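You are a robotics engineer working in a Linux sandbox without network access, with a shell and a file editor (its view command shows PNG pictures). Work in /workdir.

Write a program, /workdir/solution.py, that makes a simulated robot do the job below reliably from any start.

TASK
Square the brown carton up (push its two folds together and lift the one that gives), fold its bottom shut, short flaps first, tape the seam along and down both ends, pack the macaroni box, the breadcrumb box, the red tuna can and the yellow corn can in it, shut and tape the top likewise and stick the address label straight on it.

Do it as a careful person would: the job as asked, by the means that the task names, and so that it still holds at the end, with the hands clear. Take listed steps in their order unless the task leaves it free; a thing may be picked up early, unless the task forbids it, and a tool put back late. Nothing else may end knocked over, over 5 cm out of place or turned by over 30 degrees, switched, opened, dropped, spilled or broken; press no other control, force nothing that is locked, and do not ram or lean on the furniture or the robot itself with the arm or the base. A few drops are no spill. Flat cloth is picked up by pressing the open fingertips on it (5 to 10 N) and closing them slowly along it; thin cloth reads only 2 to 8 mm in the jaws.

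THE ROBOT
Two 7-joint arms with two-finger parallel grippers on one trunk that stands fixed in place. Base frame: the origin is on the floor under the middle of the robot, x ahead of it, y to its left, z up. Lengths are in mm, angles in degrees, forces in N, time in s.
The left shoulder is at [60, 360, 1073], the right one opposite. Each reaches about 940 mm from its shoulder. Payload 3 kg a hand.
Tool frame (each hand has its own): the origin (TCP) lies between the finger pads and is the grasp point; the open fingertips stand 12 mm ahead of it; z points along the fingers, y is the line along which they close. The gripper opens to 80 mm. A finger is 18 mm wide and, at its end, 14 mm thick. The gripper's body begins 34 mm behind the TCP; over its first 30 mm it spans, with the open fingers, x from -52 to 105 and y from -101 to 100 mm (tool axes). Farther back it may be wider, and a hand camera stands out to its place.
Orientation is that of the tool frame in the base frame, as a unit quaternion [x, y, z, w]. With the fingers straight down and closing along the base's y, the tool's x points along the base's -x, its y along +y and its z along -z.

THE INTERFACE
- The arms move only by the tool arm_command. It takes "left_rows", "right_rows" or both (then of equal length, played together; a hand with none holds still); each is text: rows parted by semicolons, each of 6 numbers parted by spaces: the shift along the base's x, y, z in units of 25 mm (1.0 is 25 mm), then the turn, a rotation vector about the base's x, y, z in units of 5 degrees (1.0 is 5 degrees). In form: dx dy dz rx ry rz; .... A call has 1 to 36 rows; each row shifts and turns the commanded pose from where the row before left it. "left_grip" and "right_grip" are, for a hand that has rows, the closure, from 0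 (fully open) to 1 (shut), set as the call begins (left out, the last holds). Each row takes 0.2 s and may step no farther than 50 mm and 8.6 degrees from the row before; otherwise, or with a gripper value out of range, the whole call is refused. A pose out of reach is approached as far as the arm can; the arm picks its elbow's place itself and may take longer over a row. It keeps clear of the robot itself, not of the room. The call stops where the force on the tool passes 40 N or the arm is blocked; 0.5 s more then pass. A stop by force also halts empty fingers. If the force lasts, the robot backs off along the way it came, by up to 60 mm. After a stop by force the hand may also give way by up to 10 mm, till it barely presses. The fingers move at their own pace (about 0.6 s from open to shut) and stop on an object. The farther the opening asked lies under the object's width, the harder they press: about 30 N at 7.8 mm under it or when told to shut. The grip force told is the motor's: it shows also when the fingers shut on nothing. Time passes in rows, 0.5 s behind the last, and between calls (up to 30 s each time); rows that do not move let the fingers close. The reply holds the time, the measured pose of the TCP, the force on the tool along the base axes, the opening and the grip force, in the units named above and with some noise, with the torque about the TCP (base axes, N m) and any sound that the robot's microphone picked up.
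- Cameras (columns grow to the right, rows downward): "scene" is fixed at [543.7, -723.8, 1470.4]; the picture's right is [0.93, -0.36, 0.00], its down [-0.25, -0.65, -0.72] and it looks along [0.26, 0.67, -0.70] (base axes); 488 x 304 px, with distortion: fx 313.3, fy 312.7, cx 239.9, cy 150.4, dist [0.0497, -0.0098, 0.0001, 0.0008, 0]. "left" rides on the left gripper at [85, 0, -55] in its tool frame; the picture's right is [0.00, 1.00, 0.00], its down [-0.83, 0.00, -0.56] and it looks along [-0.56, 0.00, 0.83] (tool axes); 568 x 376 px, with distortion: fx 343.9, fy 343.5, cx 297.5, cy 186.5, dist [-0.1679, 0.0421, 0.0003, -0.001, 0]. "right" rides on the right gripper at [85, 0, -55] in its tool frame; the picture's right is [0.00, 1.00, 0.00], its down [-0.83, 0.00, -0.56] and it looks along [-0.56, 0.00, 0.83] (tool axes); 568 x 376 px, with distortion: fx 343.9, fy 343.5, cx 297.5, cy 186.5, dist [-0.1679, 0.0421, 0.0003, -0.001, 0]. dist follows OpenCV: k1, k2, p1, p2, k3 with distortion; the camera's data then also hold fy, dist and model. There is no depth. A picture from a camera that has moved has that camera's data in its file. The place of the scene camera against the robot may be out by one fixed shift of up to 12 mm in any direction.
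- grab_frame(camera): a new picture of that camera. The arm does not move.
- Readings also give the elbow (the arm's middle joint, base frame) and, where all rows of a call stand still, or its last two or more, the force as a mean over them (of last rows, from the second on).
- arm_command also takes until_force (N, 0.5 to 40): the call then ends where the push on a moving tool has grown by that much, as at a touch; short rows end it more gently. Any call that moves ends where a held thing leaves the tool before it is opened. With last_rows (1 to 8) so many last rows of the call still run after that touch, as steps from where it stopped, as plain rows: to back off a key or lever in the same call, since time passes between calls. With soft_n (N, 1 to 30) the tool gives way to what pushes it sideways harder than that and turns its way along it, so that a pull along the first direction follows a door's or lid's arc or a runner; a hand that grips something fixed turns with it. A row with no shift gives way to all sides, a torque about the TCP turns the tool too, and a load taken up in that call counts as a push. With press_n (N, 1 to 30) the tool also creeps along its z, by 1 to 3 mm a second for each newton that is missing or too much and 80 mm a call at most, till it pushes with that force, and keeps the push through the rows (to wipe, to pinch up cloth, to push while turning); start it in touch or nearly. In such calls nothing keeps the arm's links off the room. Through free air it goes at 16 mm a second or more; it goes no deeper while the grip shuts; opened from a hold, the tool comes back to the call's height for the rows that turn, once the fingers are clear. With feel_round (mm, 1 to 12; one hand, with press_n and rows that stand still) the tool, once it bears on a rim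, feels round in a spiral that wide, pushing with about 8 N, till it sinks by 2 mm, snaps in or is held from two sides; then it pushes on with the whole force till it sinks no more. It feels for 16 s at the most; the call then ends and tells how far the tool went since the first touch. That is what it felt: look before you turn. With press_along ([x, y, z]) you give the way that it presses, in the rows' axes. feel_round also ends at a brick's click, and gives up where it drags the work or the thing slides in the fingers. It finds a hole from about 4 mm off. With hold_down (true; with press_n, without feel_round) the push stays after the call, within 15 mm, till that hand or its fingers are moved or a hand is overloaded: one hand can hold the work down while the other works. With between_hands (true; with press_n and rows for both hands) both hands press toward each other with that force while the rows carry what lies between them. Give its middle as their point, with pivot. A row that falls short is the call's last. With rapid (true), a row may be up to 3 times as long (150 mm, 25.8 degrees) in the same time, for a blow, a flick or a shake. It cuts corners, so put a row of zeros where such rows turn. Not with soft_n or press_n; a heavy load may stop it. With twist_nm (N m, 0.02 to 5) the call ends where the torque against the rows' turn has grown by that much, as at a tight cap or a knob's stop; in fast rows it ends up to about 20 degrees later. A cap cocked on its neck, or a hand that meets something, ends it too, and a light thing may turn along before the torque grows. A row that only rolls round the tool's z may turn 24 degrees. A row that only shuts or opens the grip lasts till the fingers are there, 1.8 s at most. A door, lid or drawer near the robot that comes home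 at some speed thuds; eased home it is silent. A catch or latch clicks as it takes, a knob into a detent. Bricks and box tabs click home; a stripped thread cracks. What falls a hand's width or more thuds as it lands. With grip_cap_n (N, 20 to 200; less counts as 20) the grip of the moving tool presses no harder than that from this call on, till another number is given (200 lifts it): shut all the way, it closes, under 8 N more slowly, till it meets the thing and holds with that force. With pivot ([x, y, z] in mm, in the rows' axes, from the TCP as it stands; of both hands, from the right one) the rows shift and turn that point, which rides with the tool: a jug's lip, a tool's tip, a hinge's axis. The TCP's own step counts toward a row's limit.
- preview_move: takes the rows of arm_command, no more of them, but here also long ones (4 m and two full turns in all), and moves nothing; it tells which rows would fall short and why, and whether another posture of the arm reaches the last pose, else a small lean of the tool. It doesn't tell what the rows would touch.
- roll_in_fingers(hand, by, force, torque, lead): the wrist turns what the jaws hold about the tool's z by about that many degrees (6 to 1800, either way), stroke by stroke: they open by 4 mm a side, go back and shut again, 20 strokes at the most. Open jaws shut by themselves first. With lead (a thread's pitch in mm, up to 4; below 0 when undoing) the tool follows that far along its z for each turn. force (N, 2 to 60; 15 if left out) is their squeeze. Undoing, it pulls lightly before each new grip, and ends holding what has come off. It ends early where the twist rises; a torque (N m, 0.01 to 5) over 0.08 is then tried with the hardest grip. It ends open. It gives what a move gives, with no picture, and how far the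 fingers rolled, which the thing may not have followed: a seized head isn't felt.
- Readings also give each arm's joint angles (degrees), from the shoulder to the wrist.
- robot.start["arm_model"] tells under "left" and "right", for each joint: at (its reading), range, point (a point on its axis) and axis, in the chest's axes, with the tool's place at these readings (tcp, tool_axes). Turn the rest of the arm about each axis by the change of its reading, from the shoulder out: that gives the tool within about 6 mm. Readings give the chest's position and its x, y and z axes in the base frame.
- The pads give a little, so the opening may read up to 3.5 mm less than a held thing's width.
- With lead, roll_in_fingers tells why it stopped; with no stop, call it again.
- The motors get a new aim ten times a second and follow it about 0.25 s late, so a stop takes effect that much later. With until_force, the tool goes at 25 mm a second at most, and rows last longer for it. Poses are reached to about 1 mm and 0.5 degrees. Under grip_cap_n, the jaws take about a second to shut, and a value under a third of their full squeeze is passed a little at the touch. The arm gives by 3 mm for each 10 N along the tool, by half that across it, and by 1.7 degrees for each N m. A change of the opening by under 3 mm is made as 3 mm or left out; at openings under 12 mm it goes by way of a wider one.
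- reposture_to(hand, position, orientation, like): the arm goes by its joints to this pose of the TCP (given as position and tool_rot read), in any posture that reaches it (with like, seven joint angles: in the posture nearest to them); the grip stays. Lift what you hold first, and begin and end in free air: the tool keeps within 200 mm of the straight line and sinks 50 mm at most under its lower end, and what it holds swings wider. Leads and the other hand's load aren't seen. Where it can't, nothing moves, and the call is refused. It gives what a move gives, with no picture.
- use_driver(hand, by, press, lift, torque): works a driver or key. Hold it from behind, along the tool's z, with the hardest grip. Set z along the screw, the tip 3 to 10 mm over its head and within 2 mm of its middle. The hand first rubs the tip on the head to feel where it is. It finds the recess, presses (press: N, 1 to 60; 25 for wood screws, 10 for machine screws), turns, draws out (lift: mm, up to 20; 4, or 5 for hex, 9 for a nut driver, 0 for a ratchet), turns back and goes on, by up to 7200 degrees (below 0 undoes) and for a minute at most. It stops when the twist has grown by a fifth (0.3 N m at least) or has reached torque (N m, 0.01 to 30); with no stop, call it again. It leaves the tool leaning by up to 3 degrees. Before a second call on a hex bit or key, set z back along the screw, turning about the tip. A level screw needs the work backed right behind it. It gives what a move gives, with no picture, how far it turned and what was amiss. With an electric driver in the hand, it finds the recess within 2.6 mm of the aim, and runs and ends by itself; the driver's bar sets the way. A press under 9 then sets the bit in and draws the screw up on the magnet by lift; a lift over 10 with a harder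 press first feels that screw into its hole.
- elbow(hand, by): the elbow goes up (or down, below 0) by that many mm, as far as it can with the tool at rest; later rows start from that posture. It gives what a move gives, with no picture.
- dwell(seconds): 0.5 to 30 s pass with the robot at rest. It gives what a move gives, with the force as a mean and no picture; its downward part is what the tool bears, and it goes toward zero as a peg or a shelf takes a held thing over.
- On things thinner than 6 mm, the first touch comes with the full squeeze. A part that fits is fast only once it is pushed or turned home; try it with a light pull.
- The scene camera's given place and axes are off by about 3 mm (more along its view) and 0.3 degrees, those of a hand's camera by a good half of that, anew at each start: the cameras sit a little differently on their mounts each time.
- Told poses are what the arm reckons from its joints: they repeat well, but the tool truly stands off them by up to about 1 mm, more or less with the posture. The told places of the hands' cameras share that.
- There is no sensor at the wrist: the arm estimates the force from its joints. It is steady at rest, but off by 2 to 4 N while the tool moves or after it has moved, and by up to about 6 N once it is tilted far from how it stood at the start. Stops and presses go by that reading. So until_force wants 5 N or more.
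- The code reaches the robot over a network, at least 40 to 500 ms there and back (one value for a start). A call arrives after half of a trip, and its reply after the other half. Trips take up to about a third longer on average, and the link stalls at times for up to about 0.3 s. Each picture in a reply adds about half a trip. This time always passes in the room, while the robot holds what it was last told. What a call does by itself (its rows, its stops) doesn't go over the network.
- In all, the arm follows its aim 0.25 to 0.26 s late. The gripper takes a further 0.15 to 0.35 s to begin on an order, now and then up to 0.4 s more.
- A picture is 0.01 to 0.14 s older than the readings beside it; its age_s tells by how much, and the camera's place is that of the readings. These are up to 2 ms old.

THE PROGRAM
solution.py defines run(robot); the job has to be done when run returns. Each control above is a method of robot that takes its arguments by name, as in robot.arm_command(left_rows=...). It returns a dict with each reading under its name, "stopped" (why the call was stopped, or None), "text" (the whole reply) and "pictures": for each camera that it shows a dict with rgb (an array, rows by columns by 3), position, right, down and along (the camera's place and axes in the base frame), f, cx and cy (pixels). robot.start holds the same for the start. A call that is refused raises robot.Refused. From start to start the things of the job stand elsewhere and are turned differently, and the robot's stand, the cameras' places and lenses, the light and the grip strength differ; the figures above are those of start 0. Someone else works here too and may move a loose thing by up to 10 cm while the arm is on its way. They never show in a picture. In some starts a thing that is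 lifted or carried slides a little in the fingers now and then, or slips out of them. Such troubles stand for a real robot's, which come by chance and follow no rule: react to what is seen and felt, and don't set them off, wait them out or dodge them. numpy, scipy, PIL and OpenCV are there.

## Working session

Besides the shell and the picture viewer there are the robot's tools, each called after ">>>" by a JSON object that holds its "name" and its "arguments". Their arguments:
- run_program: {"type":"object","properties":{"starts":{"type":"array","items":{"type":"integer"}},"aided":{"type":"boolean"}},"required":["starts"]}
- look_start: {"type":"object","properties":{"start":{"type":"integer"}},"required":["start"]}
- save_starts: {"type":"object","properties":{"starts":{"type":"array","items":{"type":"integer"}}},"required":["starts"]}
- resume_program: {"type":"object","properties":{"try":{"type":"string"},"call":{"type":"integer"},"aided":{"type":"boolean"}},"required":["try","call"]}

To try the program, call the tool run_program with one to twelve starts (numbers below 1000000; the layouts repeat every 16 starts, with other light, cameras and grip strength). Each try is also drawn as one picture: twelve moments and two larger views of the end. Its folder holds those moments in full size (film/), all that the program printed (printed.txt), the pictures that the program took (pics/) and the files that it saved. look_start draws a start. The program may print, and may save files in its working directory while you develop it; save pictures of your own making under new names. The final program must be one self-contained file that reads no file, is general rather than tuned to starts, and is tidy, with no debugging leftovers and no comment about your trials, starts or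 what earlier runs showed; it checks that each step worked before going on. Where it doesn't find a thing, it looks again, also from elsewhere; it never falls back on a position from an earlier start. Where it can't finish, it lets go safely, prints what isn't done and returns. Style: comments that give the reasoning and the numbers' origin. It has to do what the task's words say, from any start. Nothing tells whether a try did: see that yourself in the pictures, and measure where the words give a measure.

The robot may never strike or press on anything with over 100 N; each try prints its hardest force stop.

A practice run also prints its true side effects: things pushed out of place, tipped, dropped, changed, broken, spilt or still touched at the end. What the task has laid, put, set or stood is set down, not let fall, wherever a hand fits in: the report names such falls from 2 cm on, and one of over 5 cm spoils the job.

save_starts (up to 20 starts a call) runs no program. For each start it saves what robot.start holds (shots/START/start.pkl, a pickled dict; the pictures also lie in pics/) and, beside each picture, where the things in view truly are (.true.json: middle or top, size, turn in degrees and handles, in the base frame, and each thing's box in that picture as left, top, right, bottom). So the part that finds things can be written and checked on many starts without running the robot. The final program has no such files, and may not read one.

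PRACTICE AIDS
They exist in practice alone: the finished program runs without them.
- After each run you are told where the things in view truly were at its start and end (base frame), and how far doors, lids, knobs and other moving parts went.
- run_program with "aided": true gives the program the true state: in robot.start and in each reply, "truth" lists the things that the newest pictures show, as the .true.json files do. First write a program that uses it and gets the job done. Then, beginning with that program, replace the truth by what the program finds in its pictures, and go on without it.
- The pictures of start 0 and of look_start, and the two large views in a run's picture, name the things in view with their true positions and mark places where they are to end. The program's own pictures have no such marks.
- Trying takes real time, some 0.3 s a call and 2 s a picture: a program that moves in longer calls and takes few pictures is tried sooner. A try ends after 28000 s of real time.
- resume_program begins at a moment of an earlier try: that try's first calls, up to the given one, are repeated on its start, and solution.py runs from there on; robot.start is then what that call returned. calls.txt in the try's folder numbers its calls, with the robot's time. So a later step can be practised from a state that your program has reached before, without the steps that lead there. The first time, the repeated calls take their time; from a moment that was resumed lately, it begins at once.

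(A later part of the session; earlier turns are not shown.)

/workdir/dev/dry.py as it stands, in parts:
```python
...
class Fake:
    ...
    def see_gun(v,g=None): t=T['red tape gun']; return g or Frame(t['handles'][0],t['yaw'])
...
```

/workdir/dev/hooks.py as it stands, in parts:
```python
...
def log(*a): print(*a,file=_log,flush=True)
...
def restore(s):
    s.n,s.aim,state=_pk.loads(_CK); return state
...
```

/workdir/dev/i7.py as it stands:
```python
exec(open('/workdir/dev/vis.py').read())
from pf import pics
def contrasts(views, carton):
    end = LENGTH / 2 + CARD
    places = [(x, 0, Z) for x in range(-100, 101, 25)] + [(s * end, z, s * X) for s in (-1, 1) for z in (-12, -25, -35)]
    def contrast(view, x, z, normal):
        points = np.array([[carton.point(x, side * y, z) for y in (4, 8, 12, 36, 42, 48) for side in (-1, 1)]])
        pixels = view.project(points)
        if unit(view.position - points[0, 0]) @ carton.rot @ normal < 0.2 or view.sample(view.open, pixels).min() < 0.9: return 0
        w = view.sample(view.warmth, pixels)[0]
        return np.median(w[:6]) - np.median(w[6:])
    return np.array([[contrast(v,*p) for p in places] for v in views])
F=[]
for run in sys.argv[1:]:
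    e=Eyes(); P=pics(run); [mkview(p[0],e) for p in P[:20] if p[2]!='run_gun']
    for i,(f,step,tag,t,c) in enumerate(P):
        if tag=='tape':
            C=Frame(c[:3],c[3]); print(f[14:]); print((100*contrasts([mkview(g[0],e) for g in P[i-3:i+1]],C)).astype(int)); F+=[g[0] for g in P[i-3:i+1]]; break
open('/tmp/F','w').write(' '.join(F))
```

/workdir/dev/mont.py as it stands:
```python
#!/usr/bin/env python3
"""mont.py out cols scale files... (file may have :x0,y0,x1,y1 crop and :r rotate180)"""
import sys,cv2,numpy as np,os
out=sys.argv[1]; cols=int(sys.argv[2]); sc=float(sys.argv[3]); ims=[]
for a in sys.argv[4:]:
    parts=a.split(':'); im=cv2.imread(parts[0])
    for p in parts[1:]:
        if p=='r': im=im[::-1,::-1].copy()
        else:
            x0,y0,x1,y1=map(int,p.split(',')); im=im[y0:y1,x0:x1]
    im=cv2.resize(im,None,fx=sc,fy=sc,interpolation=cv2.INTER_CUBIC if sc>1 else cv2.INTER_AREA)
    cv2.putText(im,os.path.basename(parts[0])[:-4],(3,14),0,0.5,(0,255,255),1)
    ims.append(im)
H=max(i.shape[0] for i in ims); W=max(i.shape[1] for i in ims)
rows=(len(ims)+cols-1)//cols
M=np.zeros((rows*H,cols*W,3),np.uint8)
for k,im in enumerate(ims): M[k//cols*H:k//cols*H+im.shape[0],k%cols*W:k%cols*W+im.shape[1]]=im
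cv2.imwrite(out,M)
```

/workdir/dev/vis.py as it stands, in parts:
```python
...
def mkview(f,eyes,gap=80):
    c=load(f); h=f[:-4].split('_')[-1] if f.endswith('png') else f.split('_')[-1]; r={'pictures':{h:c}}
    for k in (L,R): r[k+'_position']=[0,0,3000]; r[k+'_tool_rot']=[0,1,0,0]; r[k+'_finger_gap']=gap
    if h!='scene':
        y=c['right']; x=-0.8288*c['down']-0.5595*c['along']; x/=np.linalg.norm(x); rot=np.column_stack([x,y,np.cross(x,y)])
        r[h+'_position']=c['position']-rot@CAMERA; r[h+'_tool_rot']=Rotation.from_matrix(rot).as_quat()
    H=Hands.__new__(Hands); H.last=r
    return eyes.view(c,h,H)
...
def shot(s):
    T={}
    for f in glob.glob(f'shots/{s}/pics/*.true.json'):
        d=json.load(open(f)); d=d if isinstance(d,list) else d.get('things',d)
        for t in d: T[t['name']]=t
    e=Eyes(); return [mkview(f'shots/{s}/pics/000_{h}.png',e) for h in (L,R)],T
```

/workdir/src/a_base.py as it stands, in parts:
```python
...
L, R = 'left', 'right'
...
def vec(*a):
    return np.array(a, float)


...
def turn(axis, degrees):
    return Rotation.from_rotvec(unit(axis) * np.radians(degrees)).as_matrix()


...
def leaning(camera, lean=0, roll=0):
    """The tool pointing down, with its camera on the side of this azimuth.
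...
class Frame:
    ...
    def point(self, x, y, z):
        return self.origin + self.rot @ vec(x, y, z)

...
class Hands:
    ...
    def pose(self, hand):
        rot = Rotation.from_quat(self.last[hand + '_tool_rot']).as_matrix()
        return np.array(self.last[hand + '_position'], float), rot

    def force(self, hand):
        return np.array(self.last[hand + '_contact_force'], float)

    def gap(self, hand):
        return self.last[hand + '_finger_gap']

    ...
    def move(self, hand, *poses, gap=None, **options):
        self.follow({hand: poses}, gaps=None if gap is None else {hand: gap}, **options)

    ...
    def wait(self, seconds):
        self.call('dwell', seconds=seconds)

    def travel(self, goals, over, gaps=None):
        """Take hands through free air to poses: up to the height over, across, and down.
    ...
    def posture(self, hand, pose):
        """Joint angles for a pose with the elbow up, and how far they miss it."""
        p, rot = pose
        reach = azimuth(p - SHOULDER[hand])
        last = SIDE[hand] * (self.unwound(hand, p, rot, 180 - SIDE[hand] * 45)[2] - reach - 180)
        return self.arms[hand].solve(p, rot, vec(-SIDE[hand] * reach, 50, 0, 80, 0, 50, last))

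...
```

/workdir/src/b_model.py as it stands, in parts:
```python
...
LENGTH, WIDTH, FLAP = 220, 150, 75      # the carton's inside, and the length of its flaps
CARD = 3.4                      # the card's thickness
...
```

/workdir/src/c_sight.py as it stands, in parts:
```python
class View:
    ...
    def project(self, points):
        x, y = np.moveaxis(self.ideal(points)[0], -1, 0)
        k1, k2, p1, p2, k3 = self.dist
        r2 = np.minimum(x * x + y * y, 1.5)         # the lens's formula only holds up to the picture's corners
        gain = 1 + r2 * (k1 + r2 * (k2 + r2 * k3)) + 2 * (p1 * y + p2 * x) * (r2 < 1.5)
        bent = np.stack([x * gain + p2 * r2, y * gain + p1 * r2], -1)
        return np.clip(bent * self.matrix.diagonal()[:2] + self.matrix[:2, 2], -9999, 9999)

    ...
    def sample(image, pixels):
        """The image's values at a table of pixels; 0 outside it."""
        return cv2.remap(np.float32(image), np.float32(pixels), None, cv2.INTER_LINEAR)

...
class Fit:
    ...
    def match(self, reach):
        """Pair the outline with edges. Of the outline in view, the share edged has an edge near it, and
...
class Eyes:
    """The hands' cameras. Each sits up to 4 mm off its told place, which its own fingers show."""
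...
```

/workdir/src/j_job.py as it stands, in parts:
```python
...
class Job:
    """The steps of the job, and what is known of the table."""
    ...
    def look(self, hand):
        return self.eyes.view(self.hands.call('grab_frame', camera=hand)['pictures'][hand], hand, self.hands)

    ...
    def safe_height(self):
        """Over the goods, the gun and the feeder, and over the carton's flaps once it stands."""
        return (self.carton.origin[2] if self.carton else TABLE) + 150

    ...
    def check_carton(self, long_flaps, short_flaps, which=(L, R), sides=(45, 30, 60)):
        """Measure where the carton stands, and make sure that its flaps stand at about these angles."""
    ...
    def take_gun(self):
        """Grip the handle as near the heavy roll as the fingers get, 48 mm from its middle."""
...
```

```bash
cd /workdir && cat src/c_sight.py dev/hooks.py dev/stubs.py dev/p.py
```

```text
class View:
    """One picture: its camera, and which of its pixels have which colour."""

    def __init__(self, picture, tint, hands):
        """tint is the table's tones in this camera; hands are the (pose, gap) of those that may hide things."""
        self.position = np.array(picture['position'])
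        self.axes = np.array([picture[axis] for axis in ('right', 'down', 'along')])
        self.matrix = np.array([[picture['f'], 0, picture['cx']], [0, picture['fy'], picture['cy']], [0, 0, 1]])
        self.dist = np.array(picture['dist'], float)
        self.rgb = picture['rgb'].astype(np.float32)
        self.open = np.ones(self.rgb.shape[:2], np.uint8)
        for (p, rot), gap in hands:
            for (x0, x1), (y0, y1), (d0, d1) in hand_parts(gap):
                part = box((x0 - 2, x1 + 2), (y0 - 3, y1 + 3), (6 - d1, 13 - d0)) @ rot.T + p
                if self.ideal(part)[1].min() > 20:
                    cv2.fillConvexPoly(self.open, cv2.convexHull(self.project(part).astype(np.int32)), 0)

        # Against white, the table has red and blue of -0.14 and -0.09; card has 0.24 and -0.30, the floor
        # 0.09 and -0.10, tape 0.4 and -0.6. The limits lie between such neighbours.
        red, blue, light = self.tones(picture)
        dazzling = (self.rgb.max(2) > 245) & (np.hypot(red, blue) < 0.12)       # clipped, so without any tint
        red, blue = red - tint[0] - 0.14, blue - tint[1] - 0.09
        self.warmth = red - blue
        table = (red < -0.07) & (blue < 0.02) & (blue > -0.3)
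        brown = (red > 0.12) & (blue < -0.2)
        self.masks = {'table': table, 'not table': ~table, 'brown': brown,
                      'metal': ~table & ~(brown & (red < 0.33) & (blue > -0.42)),
                      'blue': blue > 0.12, 'orange': (red > 0.33) & (blue < -0.75),
                      'red': (red > 0.4) & (blue > -0.3), 'yellow': (red > 0) & (red < 0.3) & (blue < -0.6),
                      'grey': (abs(self.warmth) < 0.25) & (light > tint[2] - 1),
                      'white': dazzling | (abs(red) < 0.07) & (abs(blue) < 0.12) & (light > tint[2] - 0.5)}
        for colour in ('blue', 'orange', 'white'):      # closed over the print on them
            self.masks[colour] = cv2.morphologyEx(np.uint8(self.masks[colour]), cv2.MORPH_CLOSE, np.ones((5, 5)))

    @staticmethod
    def tones(picture):
        """Logarithms of red over green and of blue over green, which shade leaves alone, and of green."""
        r, g, b = np.log(cv2.GaussianBlur(picture['rgb'].astype(np.float32), (0, 0), 0.8) + 4).transpose(2, 0, 1)
        return r - g, b - g, g

    @staticmethod
    def tint(picture):
        """The table's tones: it is the least red of all that isn't blue."""
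        red, blue, light = View.tones(picture)
        table = (blue < 0.12) & (blue - red < 0.25) & (light > np.median(light) - 0.7)
        table &= red < np.percentile(red[table], 8) + 0.05
        return [np.median(tone[table]) for tone in (red, blue, light)]

    def ideal(self, points):
        """Places in a picture without distortion, in focal lengths, and depths."""
        local = (points - self.position) @ self.axes.T
        return local[..., :2] / np.maximum(local[..., 2:], 1), local[..., 2]

    def project(self, points):
        x, y = np.moveaxis(self.ideal(points)[0], -1, 0)
        k1, k2, p1, p2, k3 = self.dist
        r2 = np.minimum(x * x + y * y, 1.5)         # the lens's formula only holds up to the picture's corners
        gain = 1 + r2 * (k1 + r2 * (k2 + r2 * k3)) + 2 * (p1 * y + p2 * x) * (r2 < 1.5)
        bent = np.stack([x * gain + p2 * r2, y * gain + p1 * r2], -1)
        return np.clip(bent * self.matrix.diagonal()[:2] + self.matrix[:2, 2], -9999, 9999)

    def rays(self, pixels):
        ideal = cv2.undistortPoints(np.array([pixels], float), self.matrix, self.dist).reshape(-1, 2)
        return np.column_stack([ideal, np.ones(len(ideal))]) @ self.axes

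    def on_level(self, pixel, z):
        ray = self.rays([pixel])[0]
        return self.position + ray * (z - self.position[2]) / min(ray[2], -0.01)

    @staticmethod
    def sample(image, pixels):
        """The image's values at a table of pixels; 0 outside it."""
        return cv2.remap(np.float32(image), np.float32(pixels), None, cv2.INTER_LINEAR)

    def finger(self, pose, side, gap):
        """Where an open finger's dark pad seems to meet its light back, and where its tip seems to end: y
        and z on the face that it turns to the camera, as if the fingers stood 80 mm apart."""
        def patch(ys, zs):
            points = np.stack(np.broadcast_arrays(9, side * (ys[:, None] + gap / 2 - 40), zs), -1)
            return np.log(self.sample(self.rgb, self.project(points @ pose[1].T + pose[0])) + 10)

        ys, zs = np.arange(43, 57, 0.1), np.arange(3, 16, 0.1)
        light = patch(ys, np.arange(-1, 4, 0.3)).mean((1, 2))
        y = ys[3 + np.argmax(light[6:] - light[:-6])]
        colours = patch(y + np.arange(-6, 4, 0.3), zs)
        return y, zs[3 + np.argmax(np.median(np.linalg.norm(colours[:, 6:] - colours[:, :-6], axis=2), 0))]

    def spots(self, colour, z):
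        """Where patches of a colour lie, if they are at this height; the largest first."""
        mask = cv2.morphologyEx(np.uint8(self.masks[colour]) & self.open, cv2.MORPH_OPEN, np.ones((2, 2)))
        _, _, stats, middles = cv2.connectedComponentsWithStats(mask)
        return [self.on_level(middles[i], z) for i in 1 + np.argsort(-stats[1:, 4]) if stats[i, 4] > 15]

    def silhouette(self, parts):
        """Points about 5 px apart on the outline of convex parts, as weights of the parts' corners, and
        the outline's outward normals there."""
        corners = np.vstack(parts)
        ideal, pick = np.float32(self.ideal(corners)[0] * self.matrix[0, 0]), np.eye(len(corners))
        weights, steps, first = [], [], 0
        covered = np.zeros(self.open.shape, np.uint8)
        for part in parts:
            hull = first + cv2.convexHull(ideal[first:first + len(part)], returnPoints=False)[:, 0]
            ring = []
            for a, b in zip(hull, np.roll(hull, -1)):
                count = 1 + int(min(np.linalg.norm(ideal[b] - ideal[a]) / 5, 150))
                edge = [pick[a] + (pick[b] - pick[a]) * (i + 0.5) / count for i in range(count)]
                ring += [pick[a], *edge]
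                weights += edge
                steps += [(pick[b] - pick[a]) / 100] * count
            cv2.fillPoly(covered, [np.int32(self.project(ring @ corners).round())], 1)
            first += len(part)
        weights = np.array(weights)
        pixels = self.project(weights @ corners)
        normals = (self.project((weights + steps) @ corners) - pixels)[:, ::-1] * (1, -1)
        normals /= np.linalg.norm(normals, axis=1, keepdims=True) + 1e-9
        keep = (self.sample(covered, [pixels + 3 * normals])[0] < 0.5) & (self.sample(self.open, [pixels])[0] > 0.9)
        return weights[keep], pixels[keep], normals[keep]

    def edges(self, colours, pixels, normals, reach):
        """For each point, how far along its normal the nearest end of one of these colours lies, whether
        there is one within reach, and whether the colour is there just inside the point."""
        offsets = np.arange(-reach - 3, reach + 4)
        lines = pixels[:, None] + offsets[:, None] * normals[:, None]
        profiles = np.array([self.sample(self.masks[colour], lines) for colour in colours])
        windows = np.lib.stride_tricks.sliding_window_view
        steps = (windows(profiles, 7, -1) @ vec(1, 1, 1, 0, -1, -1, -1) / 3).max(0)
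        steps *= windows(self.sample(self.open, lines), 7, -1).min(-1)
        best = (steps - 0.25 * abs(offsets[3:-3]) / reach).argmax(1)
        # A mask ends early or late in a blurred edge; the true one lies half way between the colours.
        across = offsets[3 + best][:, None] + np.arange(-3, 3.1, 0.5)
        shades = self.sample(self.rgb, pixels[:, None] + across[..., None] * normals[:, None])
        contrast = shades[:, :1] - shades[:, -1:]
        inner = ((shades - shades[:, -1:]) * contrast).sum(-1) / ((contrast ** 2).sum(-1) + 1)
        edge = across[:, 0] + 0.5 * inner.clip(0, 1).sum(1) - 0.25
        within = pixels[:, None] - np.arange(2, 6)[:, None] * normals[:, None]
        filled = np.max([self.sample(self.masks[colour], within) for colour in colours], (0, 2)) > 0.5
        return edge, steps[np.arange(len(best)), best] > 0.6, filled


def box(x, y, z):
    return np.array([(a, b, c) for a in x for b in y for c in z], float)


def disc(x, y, radius, z):
    return np.array([vec(x, y, c) + radius * heading(a) for a in range(0, 360, 15) for c in z])


class Fit:
    """A shape, moved about on its level until its outline lies on the edges of its colours.

    shape(*extras) gives convex parts in its own axes; extras are (expected value, spread).
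    """

    def __init__(self, views, shape, colours, guess, extras=(), reaches=(24, 12, 6, 4)):
        self.views, self.shape, self.colours, self.z = views, shape, colours, guess.origin[2]
        expected, spreads = np.array([(guess.origin[0], 30), (guess.origin[1], 30), (guess.yaw, 20), *extras]).T
        self.values = expected
        for reach in reaches:
            matches = self.match(reach)
            for _ in range(3):
                # Gauss-Newton steps, in which far-off matches count for little.
                misses = self.misses(self.values, matches)
                slopes = np.array([self.misses(self.values + step, matches) - misses
                                   for step in 0.1 * np.eye(len(expected))]) / 0.1
                weighted = slopes / (1 + (4 * misses / reach) ** 2)
                self.values = self.values - np.linalg.solve(weighted @ slopes.T + np.diag(spreads ** -2),
                                                            weighted @ misses + (self.values - expected) / spreads ** 2)
        self.match(2)
        self.frame, self.extras = self.place(self.values), self.values[3:]

    def place(self, values):
        return Frame((values[0], values[1], self.z), values[2])

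    def parts(self, values):
        frame = self.place(values)
        return [part @ frame.rot.T + frame.origin for part in self.shape(*values[3:])]

    def match(self, reach):
        """Pair the outline with edges. Of the outline in view, the share edged has an edge near it, and
        the share filled has the colour inside it."""
        matches, counts = [], np.zeros(3)
        for view in self.views:
            weights, pixels, normals = view.silhouette(self.parts(self.values))
            if len(pixels):
                edge, found, filled = view.edges(self.colours, pixels, normals, reach)
                matches.append((view, weights[found], normals[found], (pixels + edge[:, None] * normals)[found]))
                counts += len(found), found.sum(), filled.sum()
        self.points = counts[0]
        self.edged, self.filled = counts[1:] / max(counts[0], 30)
        return matches

    def misses(self, values, matches):
        corners = np.vstack(self.parts(values))
        return np.concatenate([[]] + [((view.project(weights @ corners) - goals) * normals).sum(1)
                                      for view, weights, normals, goals in matches])


class Eyes:
    """The hands' cameras. Each sits up to 4 mm off its told place, which its own fingers show."""

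    def __init__(self):
        self.tints, self.fingers = {}, {L: [], R: []}

    def view(self, picture, camera, hands):
        hands = {h: (hands.pose(h), hands.gap(h)) for h in (L, R)}
        if camera not in self.tints:
            self.tints[camera] = View.tint(picture)
        view = View(picture, self.tints[camera], hands.values())
        if camera in hands:
            pose, gap = hands[camera]
            if gap > 78:
                self.fingers[camera].append([view.finger(pose, side, gap) for side in (1, -1)])
            (left, _), (right, _) = np.median(self.fingers[camera], 0)
            seen = vec(9, (left - right) / 2, np.median(np.array(self.fingers[camera])[..., 1]))
            # With the camera in its told place, the pads end at y = 49.4 and z = 9.9.
            view.position += pose[1] @ (vec(9, 0, 9.9) - CAMERA - 2 * 49.4 / (left + right) * (seen - CAMERA))
        return view

import pickle as _pk, time as _time
np.set_printoptions(precision=1, suppress=True, linewidth=220)
_log=open('log.txt','w'); _T0=_time.time()
def log(*a): print(*a,file=_log,flush=True)
Hands.n=0; Hands.quiet=False
_call=Hands.call
def _c(s,name,**k):
    r=_call(s,name,**k); s.n+=1
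    if name=='grab_frame': log(f'#{s.n} pic {k["camera"]}'); s.shot=r
    elif name!='arm_command' and 'left_position' in r and 'hand' in k: show(s,k['hand'],name)
    return r
Hands.call=_c
def show(s,h,tag=''):
    l=s.last
    import re
    txt=[x for x in l['text'].split('\n') if not re.match(r'(left|right)_[a-z_ ]+:|chest |t:|stops so far|(left|right) joints allow',x)]
    log(f"#{s.n} t{l['t']:.0f} {h[0]} {tag}",' '.join('%.1f'%v for v in l[h+'_position']),'F',' '.join('%.1f'%v for v in l[h+'_contact_force']),'T',' '.join('%.2f'%v for v in l[h+'_wrist_torque']),'g%.1f'%l[h+'_finger_gap'],'q',' '.join('%d'%x for x in l[h+'_joint angles']),' | '.join(txt).replace('the force on the tool changed by as much as was asked; the commanded pose now lies on the row\'s line, as far along as the tool got','UF')[:400])
_f=Hands.follow
def _fo(s,ways,**k):
    import sys
    f=sys._getframe(1); where=''
    while f and not where:
        if type(f.f_locals.get('self')).__name__=='Job': where='%s:%d'%(f.f_code.co_name[:9],f.f_lineno)
        f=f.f_back
    try: return _f(s,ways,**k)
    finally:
        for h,w in ways.items():
            p,rot=s.pose(h); show(s,h,where+' e%.1f/%.1f'%(np.linalg.norm(p-w[-1][0]),np.linalg.norm(turn_between(rot,w[-1][1]))))
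Hands.follow=_fo
def truth(s,*keys):
    o=[]
    for t in s.shot.get('truth',[]):
        n=t['name']
        if any(k in n for k in keys or ['']) and 'inside' not in n:
            n=n.replace('brown carton ','').replace(' flap','').replace('bottom','b').replace(' top',' t').replace(' wall',' W')
            o.append(f"{n} {t['now']:.0f}" + (f"@{[int(x) for x in t['centre']]}" if ' W' in n else '') if 'now' in t else f"{n} {[int(x) for x in t['centre']]} y{t['yaw']:.0f} t{t['tilt']}")
    if o: log('   TRUTH','; '.join(sorted(o)))
def pic(s,cam,*keys):
    p=s.look(cam); truth(s,*(keys or ['carton'])); return p
def mark(s,name,state=None):
    log('MARK',name,'call',s.n,'real %.0f'%(_time.time()-_T0))
    _pk.dump((s.n,s.aim,state),open('ck_%s.pkl'%name,'wb'))
def restore(s):
    s.n,s.aim,state=_pk.loads(_CK); return state
def tv(s,name):
    for t in s.last.get('truth',[]):
        if t['name']=='brown carton '+name or t['name']==name: return t

# ---- logging of sight against truth
TRUTH={}
def _tr(s):
    TRUTH.clear()
    for t in s.last.get('truth',[]): TRUTH[t['name']]=t
_look=Job.look
def _lk(j,cam):
    v=_look(j,cam)
    for t in j.hands.shot.get('truth',[]): TRUTH[t['name']]=dict(t,n=j.hands.n)
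    TRUTH['n']={'n':j.hands.n}
    truth(j.hands,'carton',' box',' can','gun','label')
    return v
Job.look=_lk
TN={MACARONI:'macaroni box',BREADCRUMBS:'breadcrumb box',TUNA:'red tuna can',CORN:'yellow corn can'}
def _t(n):
    t=TRUTH.get(n); return t if t and t['n']>=TRUTH['n']['n']-1 else None
def t_flat(views,guess=None):
    t=_t('brown carton'); return t and Frame((t['centre'][0],t['centre'][1],TABLE),t['yaw']+90).moved(0,-75,0)
def t_goods(views,name,guess=None):
    t=_t(TN[name]); return t and Frame(vec(*t['centre'])-Z*SIZES[name][2]/2,t['yaw'])
def t_gun(views,guess=None):
    t=_t('red tape gun'); return t and Frame(t['handles'][0],t['yaw'])
def t_label(views,guess=None):
    t=_t('address label'); return t and Frame(t['centre'],t['yaw']+90).moved(-57,0,0)
def t_carton(views,guess,*a):
    t,b=_t('brown carton'),_t('brown carton back wall')
    return t and b and Frame((vec(*t['centre'])+b['centre'])/2*(1,1,0)+guess.origin*Z,t['yaw'])
t_tube=t_carton
_LAST=[None]; _bf=best_fit
def best_fit(*a,**k):
    _LAST[0]=_bf(*a,**k); return _LAST[0]
def _wrap(n):
    o=globals()['see_'+n]
    def w(views,*a):
        tag='SEE %s %s'%(n,a[0][:4] if n=='goods' else '')
        try: f=o(views,*a)
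        except NotSeen as e: log(tag,'NOT',e); raise
        t=globals()['t_'+n](views,*a); l=_LAST[0]
        log(tag,f.origin,'y%.1f'%f.yaw,l.extras if len(l.extras) else '','q%.2f/%.2f/%d'%(l.edged,l.filled,l.points),'ERR %s %.1f'%(f.origin-t.origin,0 if getattr(f,'cylinder',0) else wrapped(f.yaw-t.yaw,180)) if t else '')
        return f
    globals()['see_'+n]=w
for _n in ('flat','goods','gun','label','carton','tube'): _wrap(_n)

def play(robot,until=None):
    import sys,types
    m=sys.modules['jobmod']=types.ModuleType('jobmod')
    for k in (Frame,Block,Eyes): k.__module__='jobmod'; setattr(m,k.__name__,k)
    job=Job(robot); first=0
    if _CK:
        first,state=restore(job.hands); job.__dict__.update(_pk.loads(state))
    for i,(name,step) in enumerate(job.steps()):
        if i<first: continue
        log('STEP',i,name)
        try: step()
        except Exception as e:
            import traceback; log(traceback.format_exc()[-1200:]); print('FAILED',name,e)
            for c in (L,R,'scene'): robot.grab_frame(camera=c)
            break
        mark(job.hands,'s%d'%(i+1),(i+1,_pk.dumps({k:v for k,v in job.__dict__.items() if k!='hands'})))
        if i==until: break
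    return job
def run(robot): play(robot)
```

```bash
cd /workdir && cat dev/pf.py; python3 dev/i7.py 042_start4 2>&1 | tail; sed -n 44,64p runs/042_start4/log.txt | cut -c1-170 | grep -v TRUTH; python3 dev/mont.py /tmp/m.png 2 1 runs/042_start4/pics/{216_left,217_right,219_right,221_right}.png
```

```text
import re,glob
def pics(run):
    """[(file, step, previous move tag, truth line)] for the program's pictures"""
    fs=sorted(f for f in glob.glob('/workdir/runs/%s/pics/*.png'%run) if not f.split('/')[-1].startswith('000'))
    out=[]; step=-1; tag=''
    for l in open('/workdir/runs/%s/log.txt'%run):
        if l.startswith('STEP'): step=int(l.split()[1])
        m=re.match(r'#\d+ t\d+ [lr] (\S+):',l)
        if m: tag=m.group(1)
        if re.match(r'#\d+ pic',l): out.append([fs[len(out)],step,tag,''])
        if 'TRUTH' in l and out: out[-1][3]=l
        if l.startswith('SEE carton') and 'NOT' not in l:
            v=[float(x) for x in re.findall(r'-?\d+\.?\d*',l)[:4]]; out[-1].append(v)
    last=None
    for o in out:
        if len(o)>4: last=o[4]
        else: o.append(last)
    return out
042_start4/pics/221_right.png
[[ 37  11 -15 -28 -30 -20  -3  12  32   0   0   0   0   0   0]
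 [ 74  74  74  74  74  74  73  75  74  42  30  23   0   0   0]
 [  0   0   0   0   0   0   0   0  50   0   0   0  -1   0  -1]
 [ 41  47  53  55  56  57  56  55  57  63  59  58   0   0   0]]
#170 t390 r tape:1385 e1.6/0.9 703.1 -722.1 804.2 F 1.8 0.2 -1.6 T -0.09 -0.08 0.11 g22.0 q -35 53 8 77 -8 49 -34 
#171 t391 r tape:1385 e1.3/0.1 704.1 -721.3 780.0 F 2.0 0.1 -0.6 T -0.17 -0.24 0.15 g22.0 q -35 56 8 75 -8 48 -34 
#172 t393 r tape:1385 e1.4/0.2 704.0 -721.7 780.2 F 1.3 -0.4 0.1 T 0.10 0.17 0.21 g60.0 q -35 56 8 75 -9 49 -34 
#173 t395 r tape:1386 e1.7/0.5 703.3 -721.1 928.2 F 2.3 -1.2 -0.9 T 0.25 0.23 0.07 g60.0 q -35 43 9 75 -7 62 -35 
#174 t397 l tape:1387 e0.7/0.3 656.0 -59.5 1024.6 F 2.3 0.3 -1.1 T 0.04 0.65 -0.26 g79.6 q 10 28 18 101 82 48 58 
#175 t402 l look_at_c:893 e1.9/0.4 538.4 -50.1 1187.4 F 0.9 0.4 -0.2 T 0.14 0.19 -0.03 g79.6 q 23 8 18 92 -2 73 -2 
#175 t402 r look_at_c:893 e1.4/0.5 537.2 -339.8 1187.7 F 0.7 -1.0 -0.8 T 0.12 -0.04 0.12 g80.0 q -26 -19 23 121 12 73 -51 
#176 pic left
#177 pic right
SEE carton  [ 671.6 -197.2  927. ] y1.8 [84.9 87.  81.1 90.   3.4] q0.95/0.99/429 ERR [ 0.1 -1.7  0. ] -0.2
#178 t408 r travel_al:917 e1.3/0.4 832.6 -192.4 982.0 F 1.1 -0.9 0.2 T 0.07 0.10 0.20 g80.0 q -8 43 29 79 -32 45 -152 
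#178 t408 l travel_al:917 e1.2/0.5 520.6 149.6 1099.2 F -0.1 1.3 1.2 T -0.02 -0.07 0.01 g79.6 q 13 -8 10 124 2 64 22 
#179 pic right
#180 t414 r tape:1392 e1.6/0.2 454.5 -201.0 1030.2 F 0.4 -0.7 -0.2 T 0.24 0.03 0.16 g80.0 q -9 -31 36 157 18 29 11 
#181 pic right
SHOWS 6 False
#182 t422 l shut_agai:1356 e2.4/0.4 625.7 -132.0 994.7 F 1.4 -1.8 1.0 T 0.26 0.70 -0.12 g79.6 q 16 34 18 98 94 48 48 
```

View /tmp/m.png

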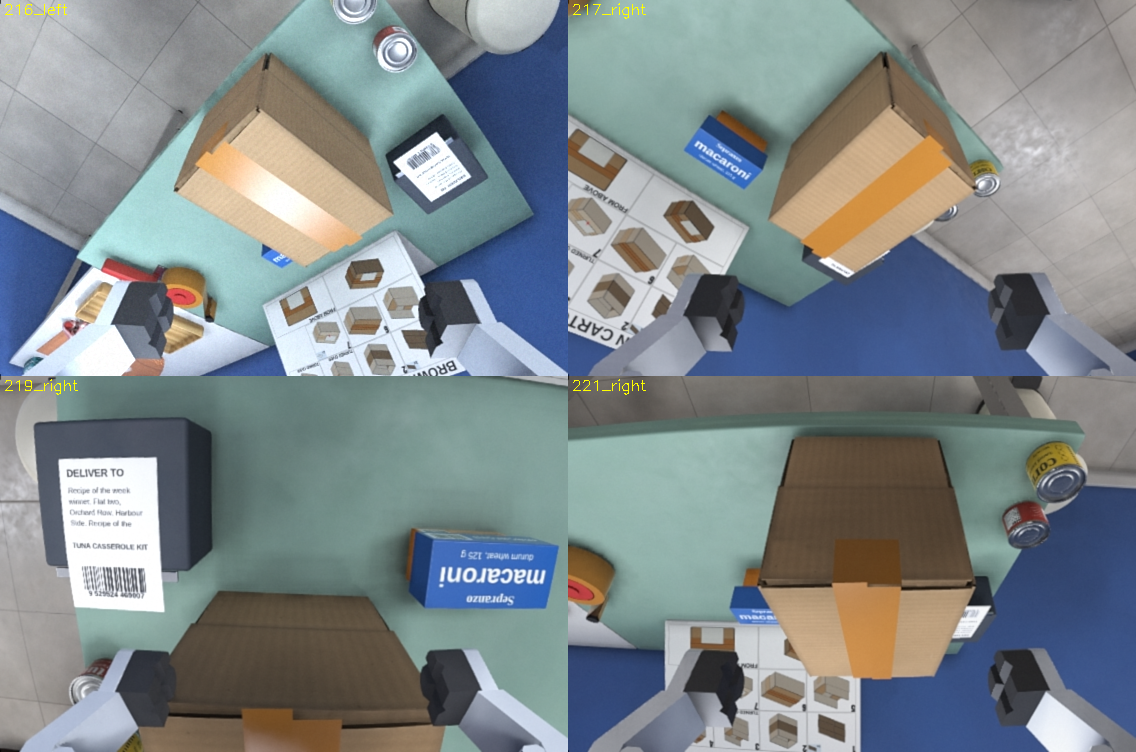

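```bash
cd /workdir && grep -E "run_gun|take_gun|GUN" runs/042_start4/log.txt | sed 's/ q [-0-9 ]*/ /' | cut -c1-150 | awk 'NR<=16 || (NR>=26 && NR<=40)'; echo; grep -E "run_gun|take_gun|STEP 14" runs/041_start7/log.txt | sed 's/ q [-0-9 ]*/ /' | cut -c1-150 | head -28; grep -E "SEE (gun|carton)" runs/042_start4/log.txt | head -3
```

```text
#147 t336 r take_gun:1407 e0.6/0.2 704.3 -721.6 818.6 F 1.0 -1.1 -0.4 T 0.10 0.25 0.26 g60.0 
#148 t338 r take_gun:1409 e1.0/0.2 703.7 -721.7 779.3 F 1.0 -0.6 -0.3 T 0.14 -0.01 0.06 g60.0 
#149 t339 r take_gun:1409 e1.1/0.3 703.7 -721.9 778.4 F 0.0 -0.1 -0.3 T -0.01 0.17 0.18 g22.0 
#150 t341 r take_gun:1410 e1.8/0.5 704.1 -720.9 927.6 F 1.0 0.1 -5.3 T 0.00 0.47 0.18 g22.0 
#151 t346 r run_gun:1431 e0.6/0.4 741.8 -390.5 1167.3 F -4.6 -1.6 -3.9 T -0.25 0.08 -0.20 g22.0 
#152 t347 r run_gun:1432 e0.7/0.3 741.0 -370.3 1091.3 F -4.0 0.1 -4.0 T -0.07 0.02 -0.11 g22.0 
    GUN 81.0 108 [-44.6  17.8  15.2] [ 44.8   0.3 -14.4]
#154 t351 r run_gun:1433 e1.1/0.5 737.4 -310.2 1091.7 F -3.5 0.2 -3.4 T 0.10 0.09 -0.25 g22.0 
    GUN 16.0 91 [-47.9  17.7   0. ] [45.4  0.3 -1.5]
#156 t354 r run_gun:1434 e1.0/0.2 832.8 -189.3 1069.3 F -4.1 -0.6 -3.4 T -0.11 0.05 -0.12 g22.0 
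#157 t356 r run_gun:1437 e1.0/1.2 806.6 -190.4 1069.8 F 0.2 -0.1 -5.2 T 0.14 -0.61 -0.25 g22.4 
#158 t361 r run_gun:1438 e3.8/0.2 742.8 -192.6 1132.3 F -2.0 -0.2 3.1 T 0.29 -0.09 -0.06 g22.0 heard: rip, rip
#159 t364 l run_gun:1442 e0.4/0.3 659.2 -134.1 959.5 F 1.8 -0.6 0.7 T 0.28 0.74 0.00 g79.6 
#160 t366 l run_gun:1444 e9.4/0.5 659.6 -135.2 941.1 F 0.9 1.1 16.8 T -0.03 0.96 -0.26 g79.6 
#161 t371 r run_gun:1445 e1.6/0.4 472.1 -205.4 1102.4 F -2.8 0.0 0.1 T 0.15 -0.10 0.05 g22.4 heard: rip, rip, rip, rip
#162 t372 r run_gun:1447 e1.6/0.2 449.8 -206.9 1097.0 F -3.4 -1.2 1.6 T 0.19 -0.26 0.14 g22.4 
#193 t449 r take_gun:1409 e0.4/0.2 707.4 -721.2 779.1 F 2.0 -0.8 2.0 T 0.34 0.13 0.35 g22.0 
#194 t451 r take_gun:1410 e0.8/0.7 707.6 -721.7 928.3 F 0.9 -1.3 -4.2 T 0.05 0.43 -0.04 g22.0 
#195 t456 r run_gun:1431 e0.9/0.2 741.6 -390.1 1166.7 F -4.1 -1.2 -4.3 T 0.07 0.03 -0.06 g22.0 
#196 t458 r run_gun:1432 e0.6/0.2 741.1 -370.3 1091.9 F -3.2 -1.2 -4.8 T -0.04 0.16 -0.01 g22.0 
    GUN 81.0 108 [-43.2  17.7  15.4] [ 45.2   0.3 -13.7]
#198 t461 r run_gun:1433 e0.9/0.2 739.9 -310.4 1092.1 F -4.2 0.4 -4.5 T -0.03 0.18 -0.17 g22.0 
    GUN 10.0 91 [-46.4  17.1   1.4] [47.   0.3  0.6]
#200 t465 r run_gun:1434 e0.9/0.4 834.5 -188.7 1069.2 F -3.2 -0.8 -3.5 T -0.03 0.17 -0.02 g22.0 
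#201 t466 r run_gun:1437 e2.2/1.1 809.1 -190.2 1070.2 F 1.4 -1.3 -3.8 T 0.03 -0.75 -0.18 g22.4 heard: rip
#202 t471 r run_gun:1438 e3.3/0.1 744.4 -192.5 1131.8 F -2.3 -1.4 4.2 T 0.06 -0.13 0.00 g22.0 heard: snap, rip, rip
#203 t474 l run_gun:1442 e0.9/0.4 659.9 -133.3 959.4 F 3.2 1.0 0.6 T 0.23 0.80 -0.14 g79.6 
#204 t476 l run_gun:1444 e9.3/0.4 660.4 -134.0 941.1 F 1.5 0.5 16.9 T 0.03 0.89 0.05 g79.6 
#205 t481 r run_gun:1445 e1.7/0.4 474.3 -205.3 1102.6 F -4.1 -1.1 1.9 T 0.04 -0.14 -0.03 g22.4 heard: rip, rip, rip, rip
#206 t483 r run_gun:1447 e1.2/1.0 450.4 -205.8 1095.8 F -3.7 -0.8 -3.1 T 0.11 0.34 -0.17 g22.0 
#207 t484 r run_gun:1447 e1.1/0.5 430.4 -206.8 1086.7 F -3.5 -0.7 -3.7 T 0.08 0.28 -0.02 g22.0 

#152 t352 r take_gun:1395 e0.9/0.4 712.2 -661.0 818.3 F 0.1 -0.2 -0.2 T 0.04 -0.32 0.04 g59.8 
#153 t354 r take_gun:1397 e1.1/0.4 712.0 -661.3 778.2 F -0.1 -0.6 0.3 T 0.05 -0.21 0.02 g59.8 
#154 t356 r take_gun:1397 e1.0/0.4 712.1 -661.9 778.7 F -3.0 1.3 8.5 T -0.13 0.19 0.11 g22.0 
#155 t358 r take_gun:1398 e1.4/0.6 712.1 -661.6 927.8 F -0.5 0.7 -4.5 T -0.31 0.05 0.03 g22.0 
#156 t363 r run_gun:1417 e0.7/0.4 833.3 -169.7 1157.5 F 2.4 -0.1 -3.2 T -0.27 0.13 0.15 g22.0 
#158 t365 r run_gun:1420 e0.8/0.3 833.5 -168.9 1070.7 F 2.0 0.3 -3.5 T -0.26 0.11 0.27 g22.0 
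#159 t367 r run_gun:1423 e1.4/1.6 807.6 -170.5 1070.6 F 7.1 0.3 -2.5 T -0.26 -0.94 0.25 g22.2 heard: rip
#160 t372 r run_gun:1424 e3.1/0.4 743.0 -171.8 1131.5 F 2.8 -0.2 3.9 T 0.01 0.18 0.13 g22.0 heard: rip, rip, rip
#161 t375 l run_gun:1428 e0.7/0.3 660.9 -114.1 959.4 F 2.2 2.0 -2.9 T -0.76 0.02 -0.01 g79.9 heard: rip
#162 t376 l run_gun:1430 e9.4/0.8 661.0 -115.0 941.1 F 2.6 1.3 14.0 T -0.76 0.46 0.03 g80.1 
#163 t382 r run_gun:1431 e2.1/0.7 473.6 -182.0 1103.8 F 3.4 -1.4 2.8 T -0.20 -0.33 0.32 g22.0 heard: rip, rip, rip, rip
#164 t388 r run_gun:1433 e3.8/1.2 398.7 -183.5 991.9 F -4.2 -0.1 -3.1 T -0.04 1.06 0.17 g22.4 heard: rip, rip
#165 t392 r run_gun:1436 e2.1/0.5 401.9 -184.3 1207.9 F 2.1 -0.9 -3.9 T -0.10 0.09 0.21 g22.4 heard: snap
STEP 14 tape the top
#304 t751 r take_gun:1395 e0.5/0.2 715.1 -660.5 818.7 F -0.6 -0.3 -0.3 T -0.15 -0.16 -0.08 g60.1 
#305 t753 r take_gun:1397 e0.7/0.2 715.3 -660.7 779.1 F 0.6 -0.6 -0.4 T -0.05 -0.08 0.02 g60.1 
#306 t756 r take_gun:1397 e0.7/0.2 715.4 -660.6 779.3 F -0.9 1.0 2.6 T 0.06 0.15 0.09 g22.0 
#307 t758 r take_gun:1398 e1.8/0.4 715.6 -661.2 927.7 F -0.2 0.3 -4.0 T -0.21 0.18 -0.14 g22.0 
#308 t762 r run_gun:1417 e1.7/0.2 817.8 -179.6 1085.5 F 3.0 -0.9 -3.6 T -0.04 0.11 0.23 g22.0 
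#310 t764 r run_gun:1420 e0.9/0.5 816.6 -180.2 997.2 F 3.4 -0.3 -3.7 T -0.14 -0.07 0.23 g22.0 
#311 t766 r run_gun:1423 e1.8/1.8 791.0 -179.1 997.8 F 8.3 -1.2 -3.6 T 0.16 -0.88 0.34 g22.2 heard: rip
#312 t771 r run_gun:1424 e1.2/0.5 726.0 -177.8 1057.2 F 3.4 -0.8 0.2 T 0.01 -0.08 0.20 g22.0 heard: rip, rip, rip
#313 t774 l run_gun:1428 e0.6/0.3 645.9 -113.8 887.2 F 2.8 0.0 -0.9 T -0.30 0.08 -0.20 g80.1 
#314 t775 l run_gun:1430 e7.9/0.5 646.7 -114.6 867.2 F 1.7 3.0 13.9 T -0.54 0.35 -0.24 g80.1 
#315 t781 r run_gun:1431 e1.6/0.3 456.0 -173.3 1030.7 F 1.3 -1.1 2.5 T -0.22 -0.30 0.05 g22.0 heard: rip, rip, rip, rip
#316 t787 r run_gun:1433 e3.3/1.4 381.2 -172.0 918.9 F -4.1 0.0 -2.5 T -0.11 1.02 0.21 g22.7 heard: rip, rip, snap, rip
#317 t791 r run_gun:1436 e1.2/0.4 385.1 -172.2 1135.0 F 2.3 -0.4 -4.2 T -0.03 0.17 0.17 g22.4 heard: snap
SEE carton  [ 672.2 -196.1  927. ] y2.7 [76.  90.  82.8 88.   2.5] q0.96/0.99/183 ERR [1.7 0.4 0. ] 0.7
SEE gun  [ 657.4 -730.1  779. ] y9.9  q0.96/1.00/194 ERR [-0.6 -1.1  0. ] -0.1
SEE carton  [ 671.6 -197.2  927. ] y1.8 [84.9 87.  81.1 90.   3.4] q0.95/0.99/429 ERR [ 0.1 -1.7  0. ] -0.2
```

```bash
cd /workdir && cat > dev/i8.py <<'E'
import re,glob,sys
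for d in sorted(glob.glob('/workdir/runs/0[234]*')):
    try: L=[l for l in open(d+'/log.txt') if re.match(r'#\d+ t\d+ r (run_gun|tape)',l)]
    except: continue
    def P(l):
        m=re.search(r'e([\d.]+)/([\d.]+) (\S+) (\S+) (\S+) F (\S+) (\S+) (\S+) T (\S+) (\S+) (\S+) g(\S+)',l); return [float(x) for x in m.groups()]
    for a,b,c in zip(L,L[1:],L[2:]):
        A,B,C=P(a),P(b),P(c)
        if 15<A[2]-B[2]<40 and abs(A[4]-B[4])<4 and A[2]>780 and C[4]>B[4]+30:
            h=lambda l:(l.split('heard: ')+[''])[1].strip()
            print(d[-12:].split('/')[-1],'dx%.1f dF%.1f dT%.2f e%.1f g%.1f'%(A[2]-B[2],B[5]-A[5],B[9]-A[9],B[1],B[11]),'|',h(b),'|',h(c),'g%.1f'%C[11])
E
python3 dev/i8.py
```

```text
031_start11 dx24.7 dF6.2 dT-1.15 e2.3 g22.0 |  | rip, rip, rip, rip g21.8
031_start11 dx23.7 dF6.5 dT-1.09 e2.0 g22.1 | rip | snap, rip, rip, rip g21.8
036_start12 dx25.1 dF4.9 dT-0.91 e1.7 g22.5 |  | rip, rip, rip, rip g21.9
036_start12 dx26.1 dF5.7 dT-0.97 e1.6 g23.1 | rip | snap, rip, rip, rip, rip g21.9
039_start0 dx25.1 dF5.3 dT-1.07 e1.7 g22.1 |  |  g21.8
039_start15 dx24.8 dF6.9 dT-1.27 e2.2 g21.8 | rip | rip, rip, rip g21.8
039_start15 dx24.5 dF9.1 dT-1.20 e2.4 g22.1 | rip | rip, rip g21.8
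039_start2 dx24.7 dF7.4 dT-0.95 e1.9 g22.1 | rip | rip, rip, rip g21.9
039_start2 dx25.6 dF7.8 dT-1.12 e1.9 g22.4 | rip | rip, rip g21.9
039_start7 dx25.6 dF5.5 dT-1.07 e1.7 g22.2 | rip | rip, rip, rip g22.0
040_start0 dx24.9 dF4.7 dT-1.04 e1.5 g22.1 |  |  g21.8
041_start0 dx25.4 dF7.1 dT-0.84 e1.4 g22.1 | rip | rip, rip, rip g21.8
041_start0 dx26.2 dF5.2 dT-1.05 e1.8 g22.1 | rip | rip, rip, rip g21.8
041_start0 dx26.2 dF6.2 dT-0.82 e1.6 g22.1 | rip | rip, rip, rip g21.8
041_start4 dx24.6 dF4.2 dT-0.85 e1.4 g22.4 |  |  g22.0
041_start7 dx25.9 dF5.1 dT-1.05 e1.6 g22.2 | rip | rip, rip, rip g22.0
041_start7 dx25.6 dF4.9 dT-0.81 e1.8 g22.2 | rip | rip, rip, rip g22.0
042_start4 dx26.2 dF4.3 dT-0.66 e1.2 g22.4 |  | rip, rip g22.0
042_start4 dx25.4 dF4.6 dT-0.92 e1.1 g22.4 | rip | snap, rip, rip g22.0
042_start4 dx25.7 dF4.5 dT-0.74 e1.3 g22.4 |  | rip, rip g22.0
```

```bash
cd /workdir && cat > dev/i9.py <<'E'
exec(open('/workdir/dev/vis.py').read())
e=Eyes()
import glob
fs=sorted(glob.glob('/workdir/runs/041_start4/pics/*_right.png'))
[mkview(f,e) for f in fs[:6]]
v=mkview('/workdir/runs/042_start4/pics/182_right.png',e)
g=see_gun([v]); print(g.origin,g.yaw)
xs,ys=np.arange(-70,280,0.33),np.arange(100,-80,-0.33)
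out=[]
for z in (25,):
    plan=np.stack(np.broadcast_arrays(xs[None,:],ys[:,None],z),-1)@g.rot.T+g.origin
    im=v.sample(v.rgb,v.project(plan)).clip(0,255).astype(np.uint8).copy()
    for x in range(-50,280,50): cv2.line(im,(int((x+70)*3),0),(int((x+70)*3),600),(255,255,0),1)
    for y in range(-50,100,50): cv2.line(im,(0,int((100-y)*3)),(1100,int((100-y)*3)),(255,255,0),1)
    out.append(im)
cv2.imwrite('/tmp/m.png',np.vstack(out)[...,::-1])
E
python3 dev/i9.py
```

```text
[ 657.2 -730.7  779. ] 9.9212846868942
```

View /tmp/m.png

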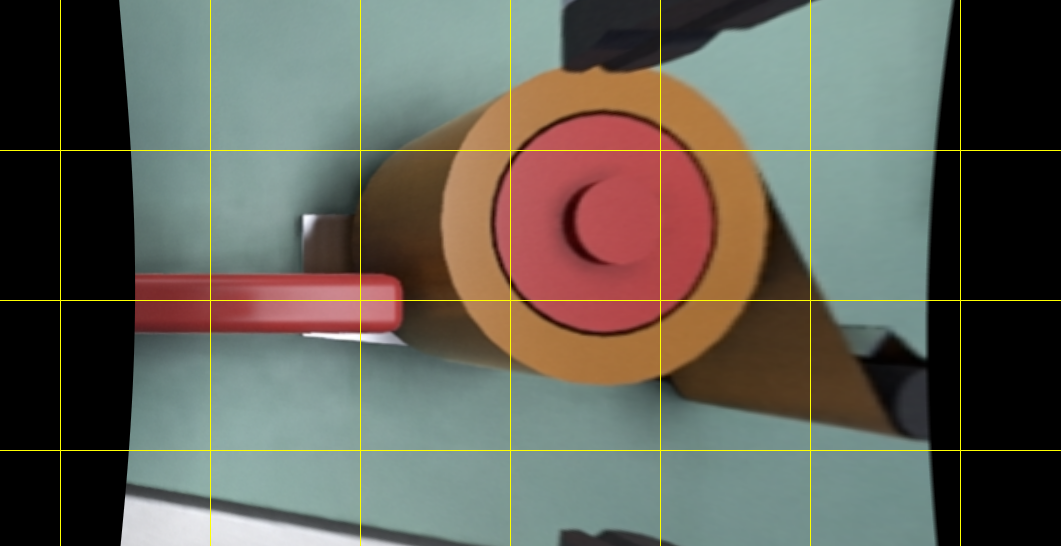

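```bash
cd /workdir && cat > dev/h5.py <<'E'
# far wall: force against depth
WIDE=8
def run(robot):
    import sys,types
    job=play0(robot)
    hands=job.hands
    job.check_carton(90, 90, [R], sides=(90, 75, 45)); job.take_gun(); carton=job.carton
    log('grasp',hands.last['right_grasp_force'])
    def roller(x, up, tilt, y=0):
        rot = carton.rot @ turn(Y, tilt - 90) @ leaning(90, 90)
        return carton.point(x, y, up) - rot @ vec(-188, -34, 0), rot
    def roll(*stages, **options): hands.move(R, *(roller(*stage) for stage in stages), **options)
    def rep(tag):
        hands.wait(0.6); l=hands.last
        log('  REP',tag,'F',hands.force(R),'T',vec(*l['right_wrist_torque'])*10,'g',hands.gap(R),l['right_grasp_force'],hands.heard); hands.heard=''
    wall = -WIDTH / 2 - CARD - 29
    hands.travel({R: roller(40, 50, 86, wall - 90)}, job.safe_height())
    roll((40, -25, 86, wall - 90), (40, -25, 86, wall - 70))
    roll((40, -25, 86, wall), (40, -25, 86, wall - 10), step=6)
    roll((60, 45, 86, wall - 10), (160, 45, 80), (140, -44, 86), step=30)
    rep('free')
    for x in range(124,99,-3):
        roll((x,-44,86),step=5); rep(x)
    for z in (-36,-28,-20): roll((100,z,86),step=5); rep(z)
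    for x in range(104,130,4):
        roll((x,-20,86),step=5); roll((x,-14,86),(x,-20,86),step=5); rep(x)
    roll((160,-20,86)); rep('free')
    job.look(R)
    for t in hands.shot['truth']:
        q,rq=hands.pose(R)
        if 'gun' in t['name']: log('    GUN',t['yaw'],t['tilt'],(vec(*t['centre'])-q)@rq,(vec(*t['handles'][0])-q)@rq)
    log('reach',[(t,hands.posture(R,roller(125,-44,t))[1]) for t in (86,90,95,100,105)])
E
cat >> dev/stubs.py <<'E'
def play0(robot):
    import sys,types
    m=sys.modules['jobmod']=types.ModuleType('jobmod')
    for k in (Frame,Block,Eyes): k.__module__='jobmod'; setattr(m,k.__name__,k)
    job=Job(robot); first,state=restore(job.hands); job.__dict__.update(_pk.loads(state)); return job
E
dev/b h5.py 41_4 s6
```

```text
041_start4 MARK s6 call 142 real 354
```

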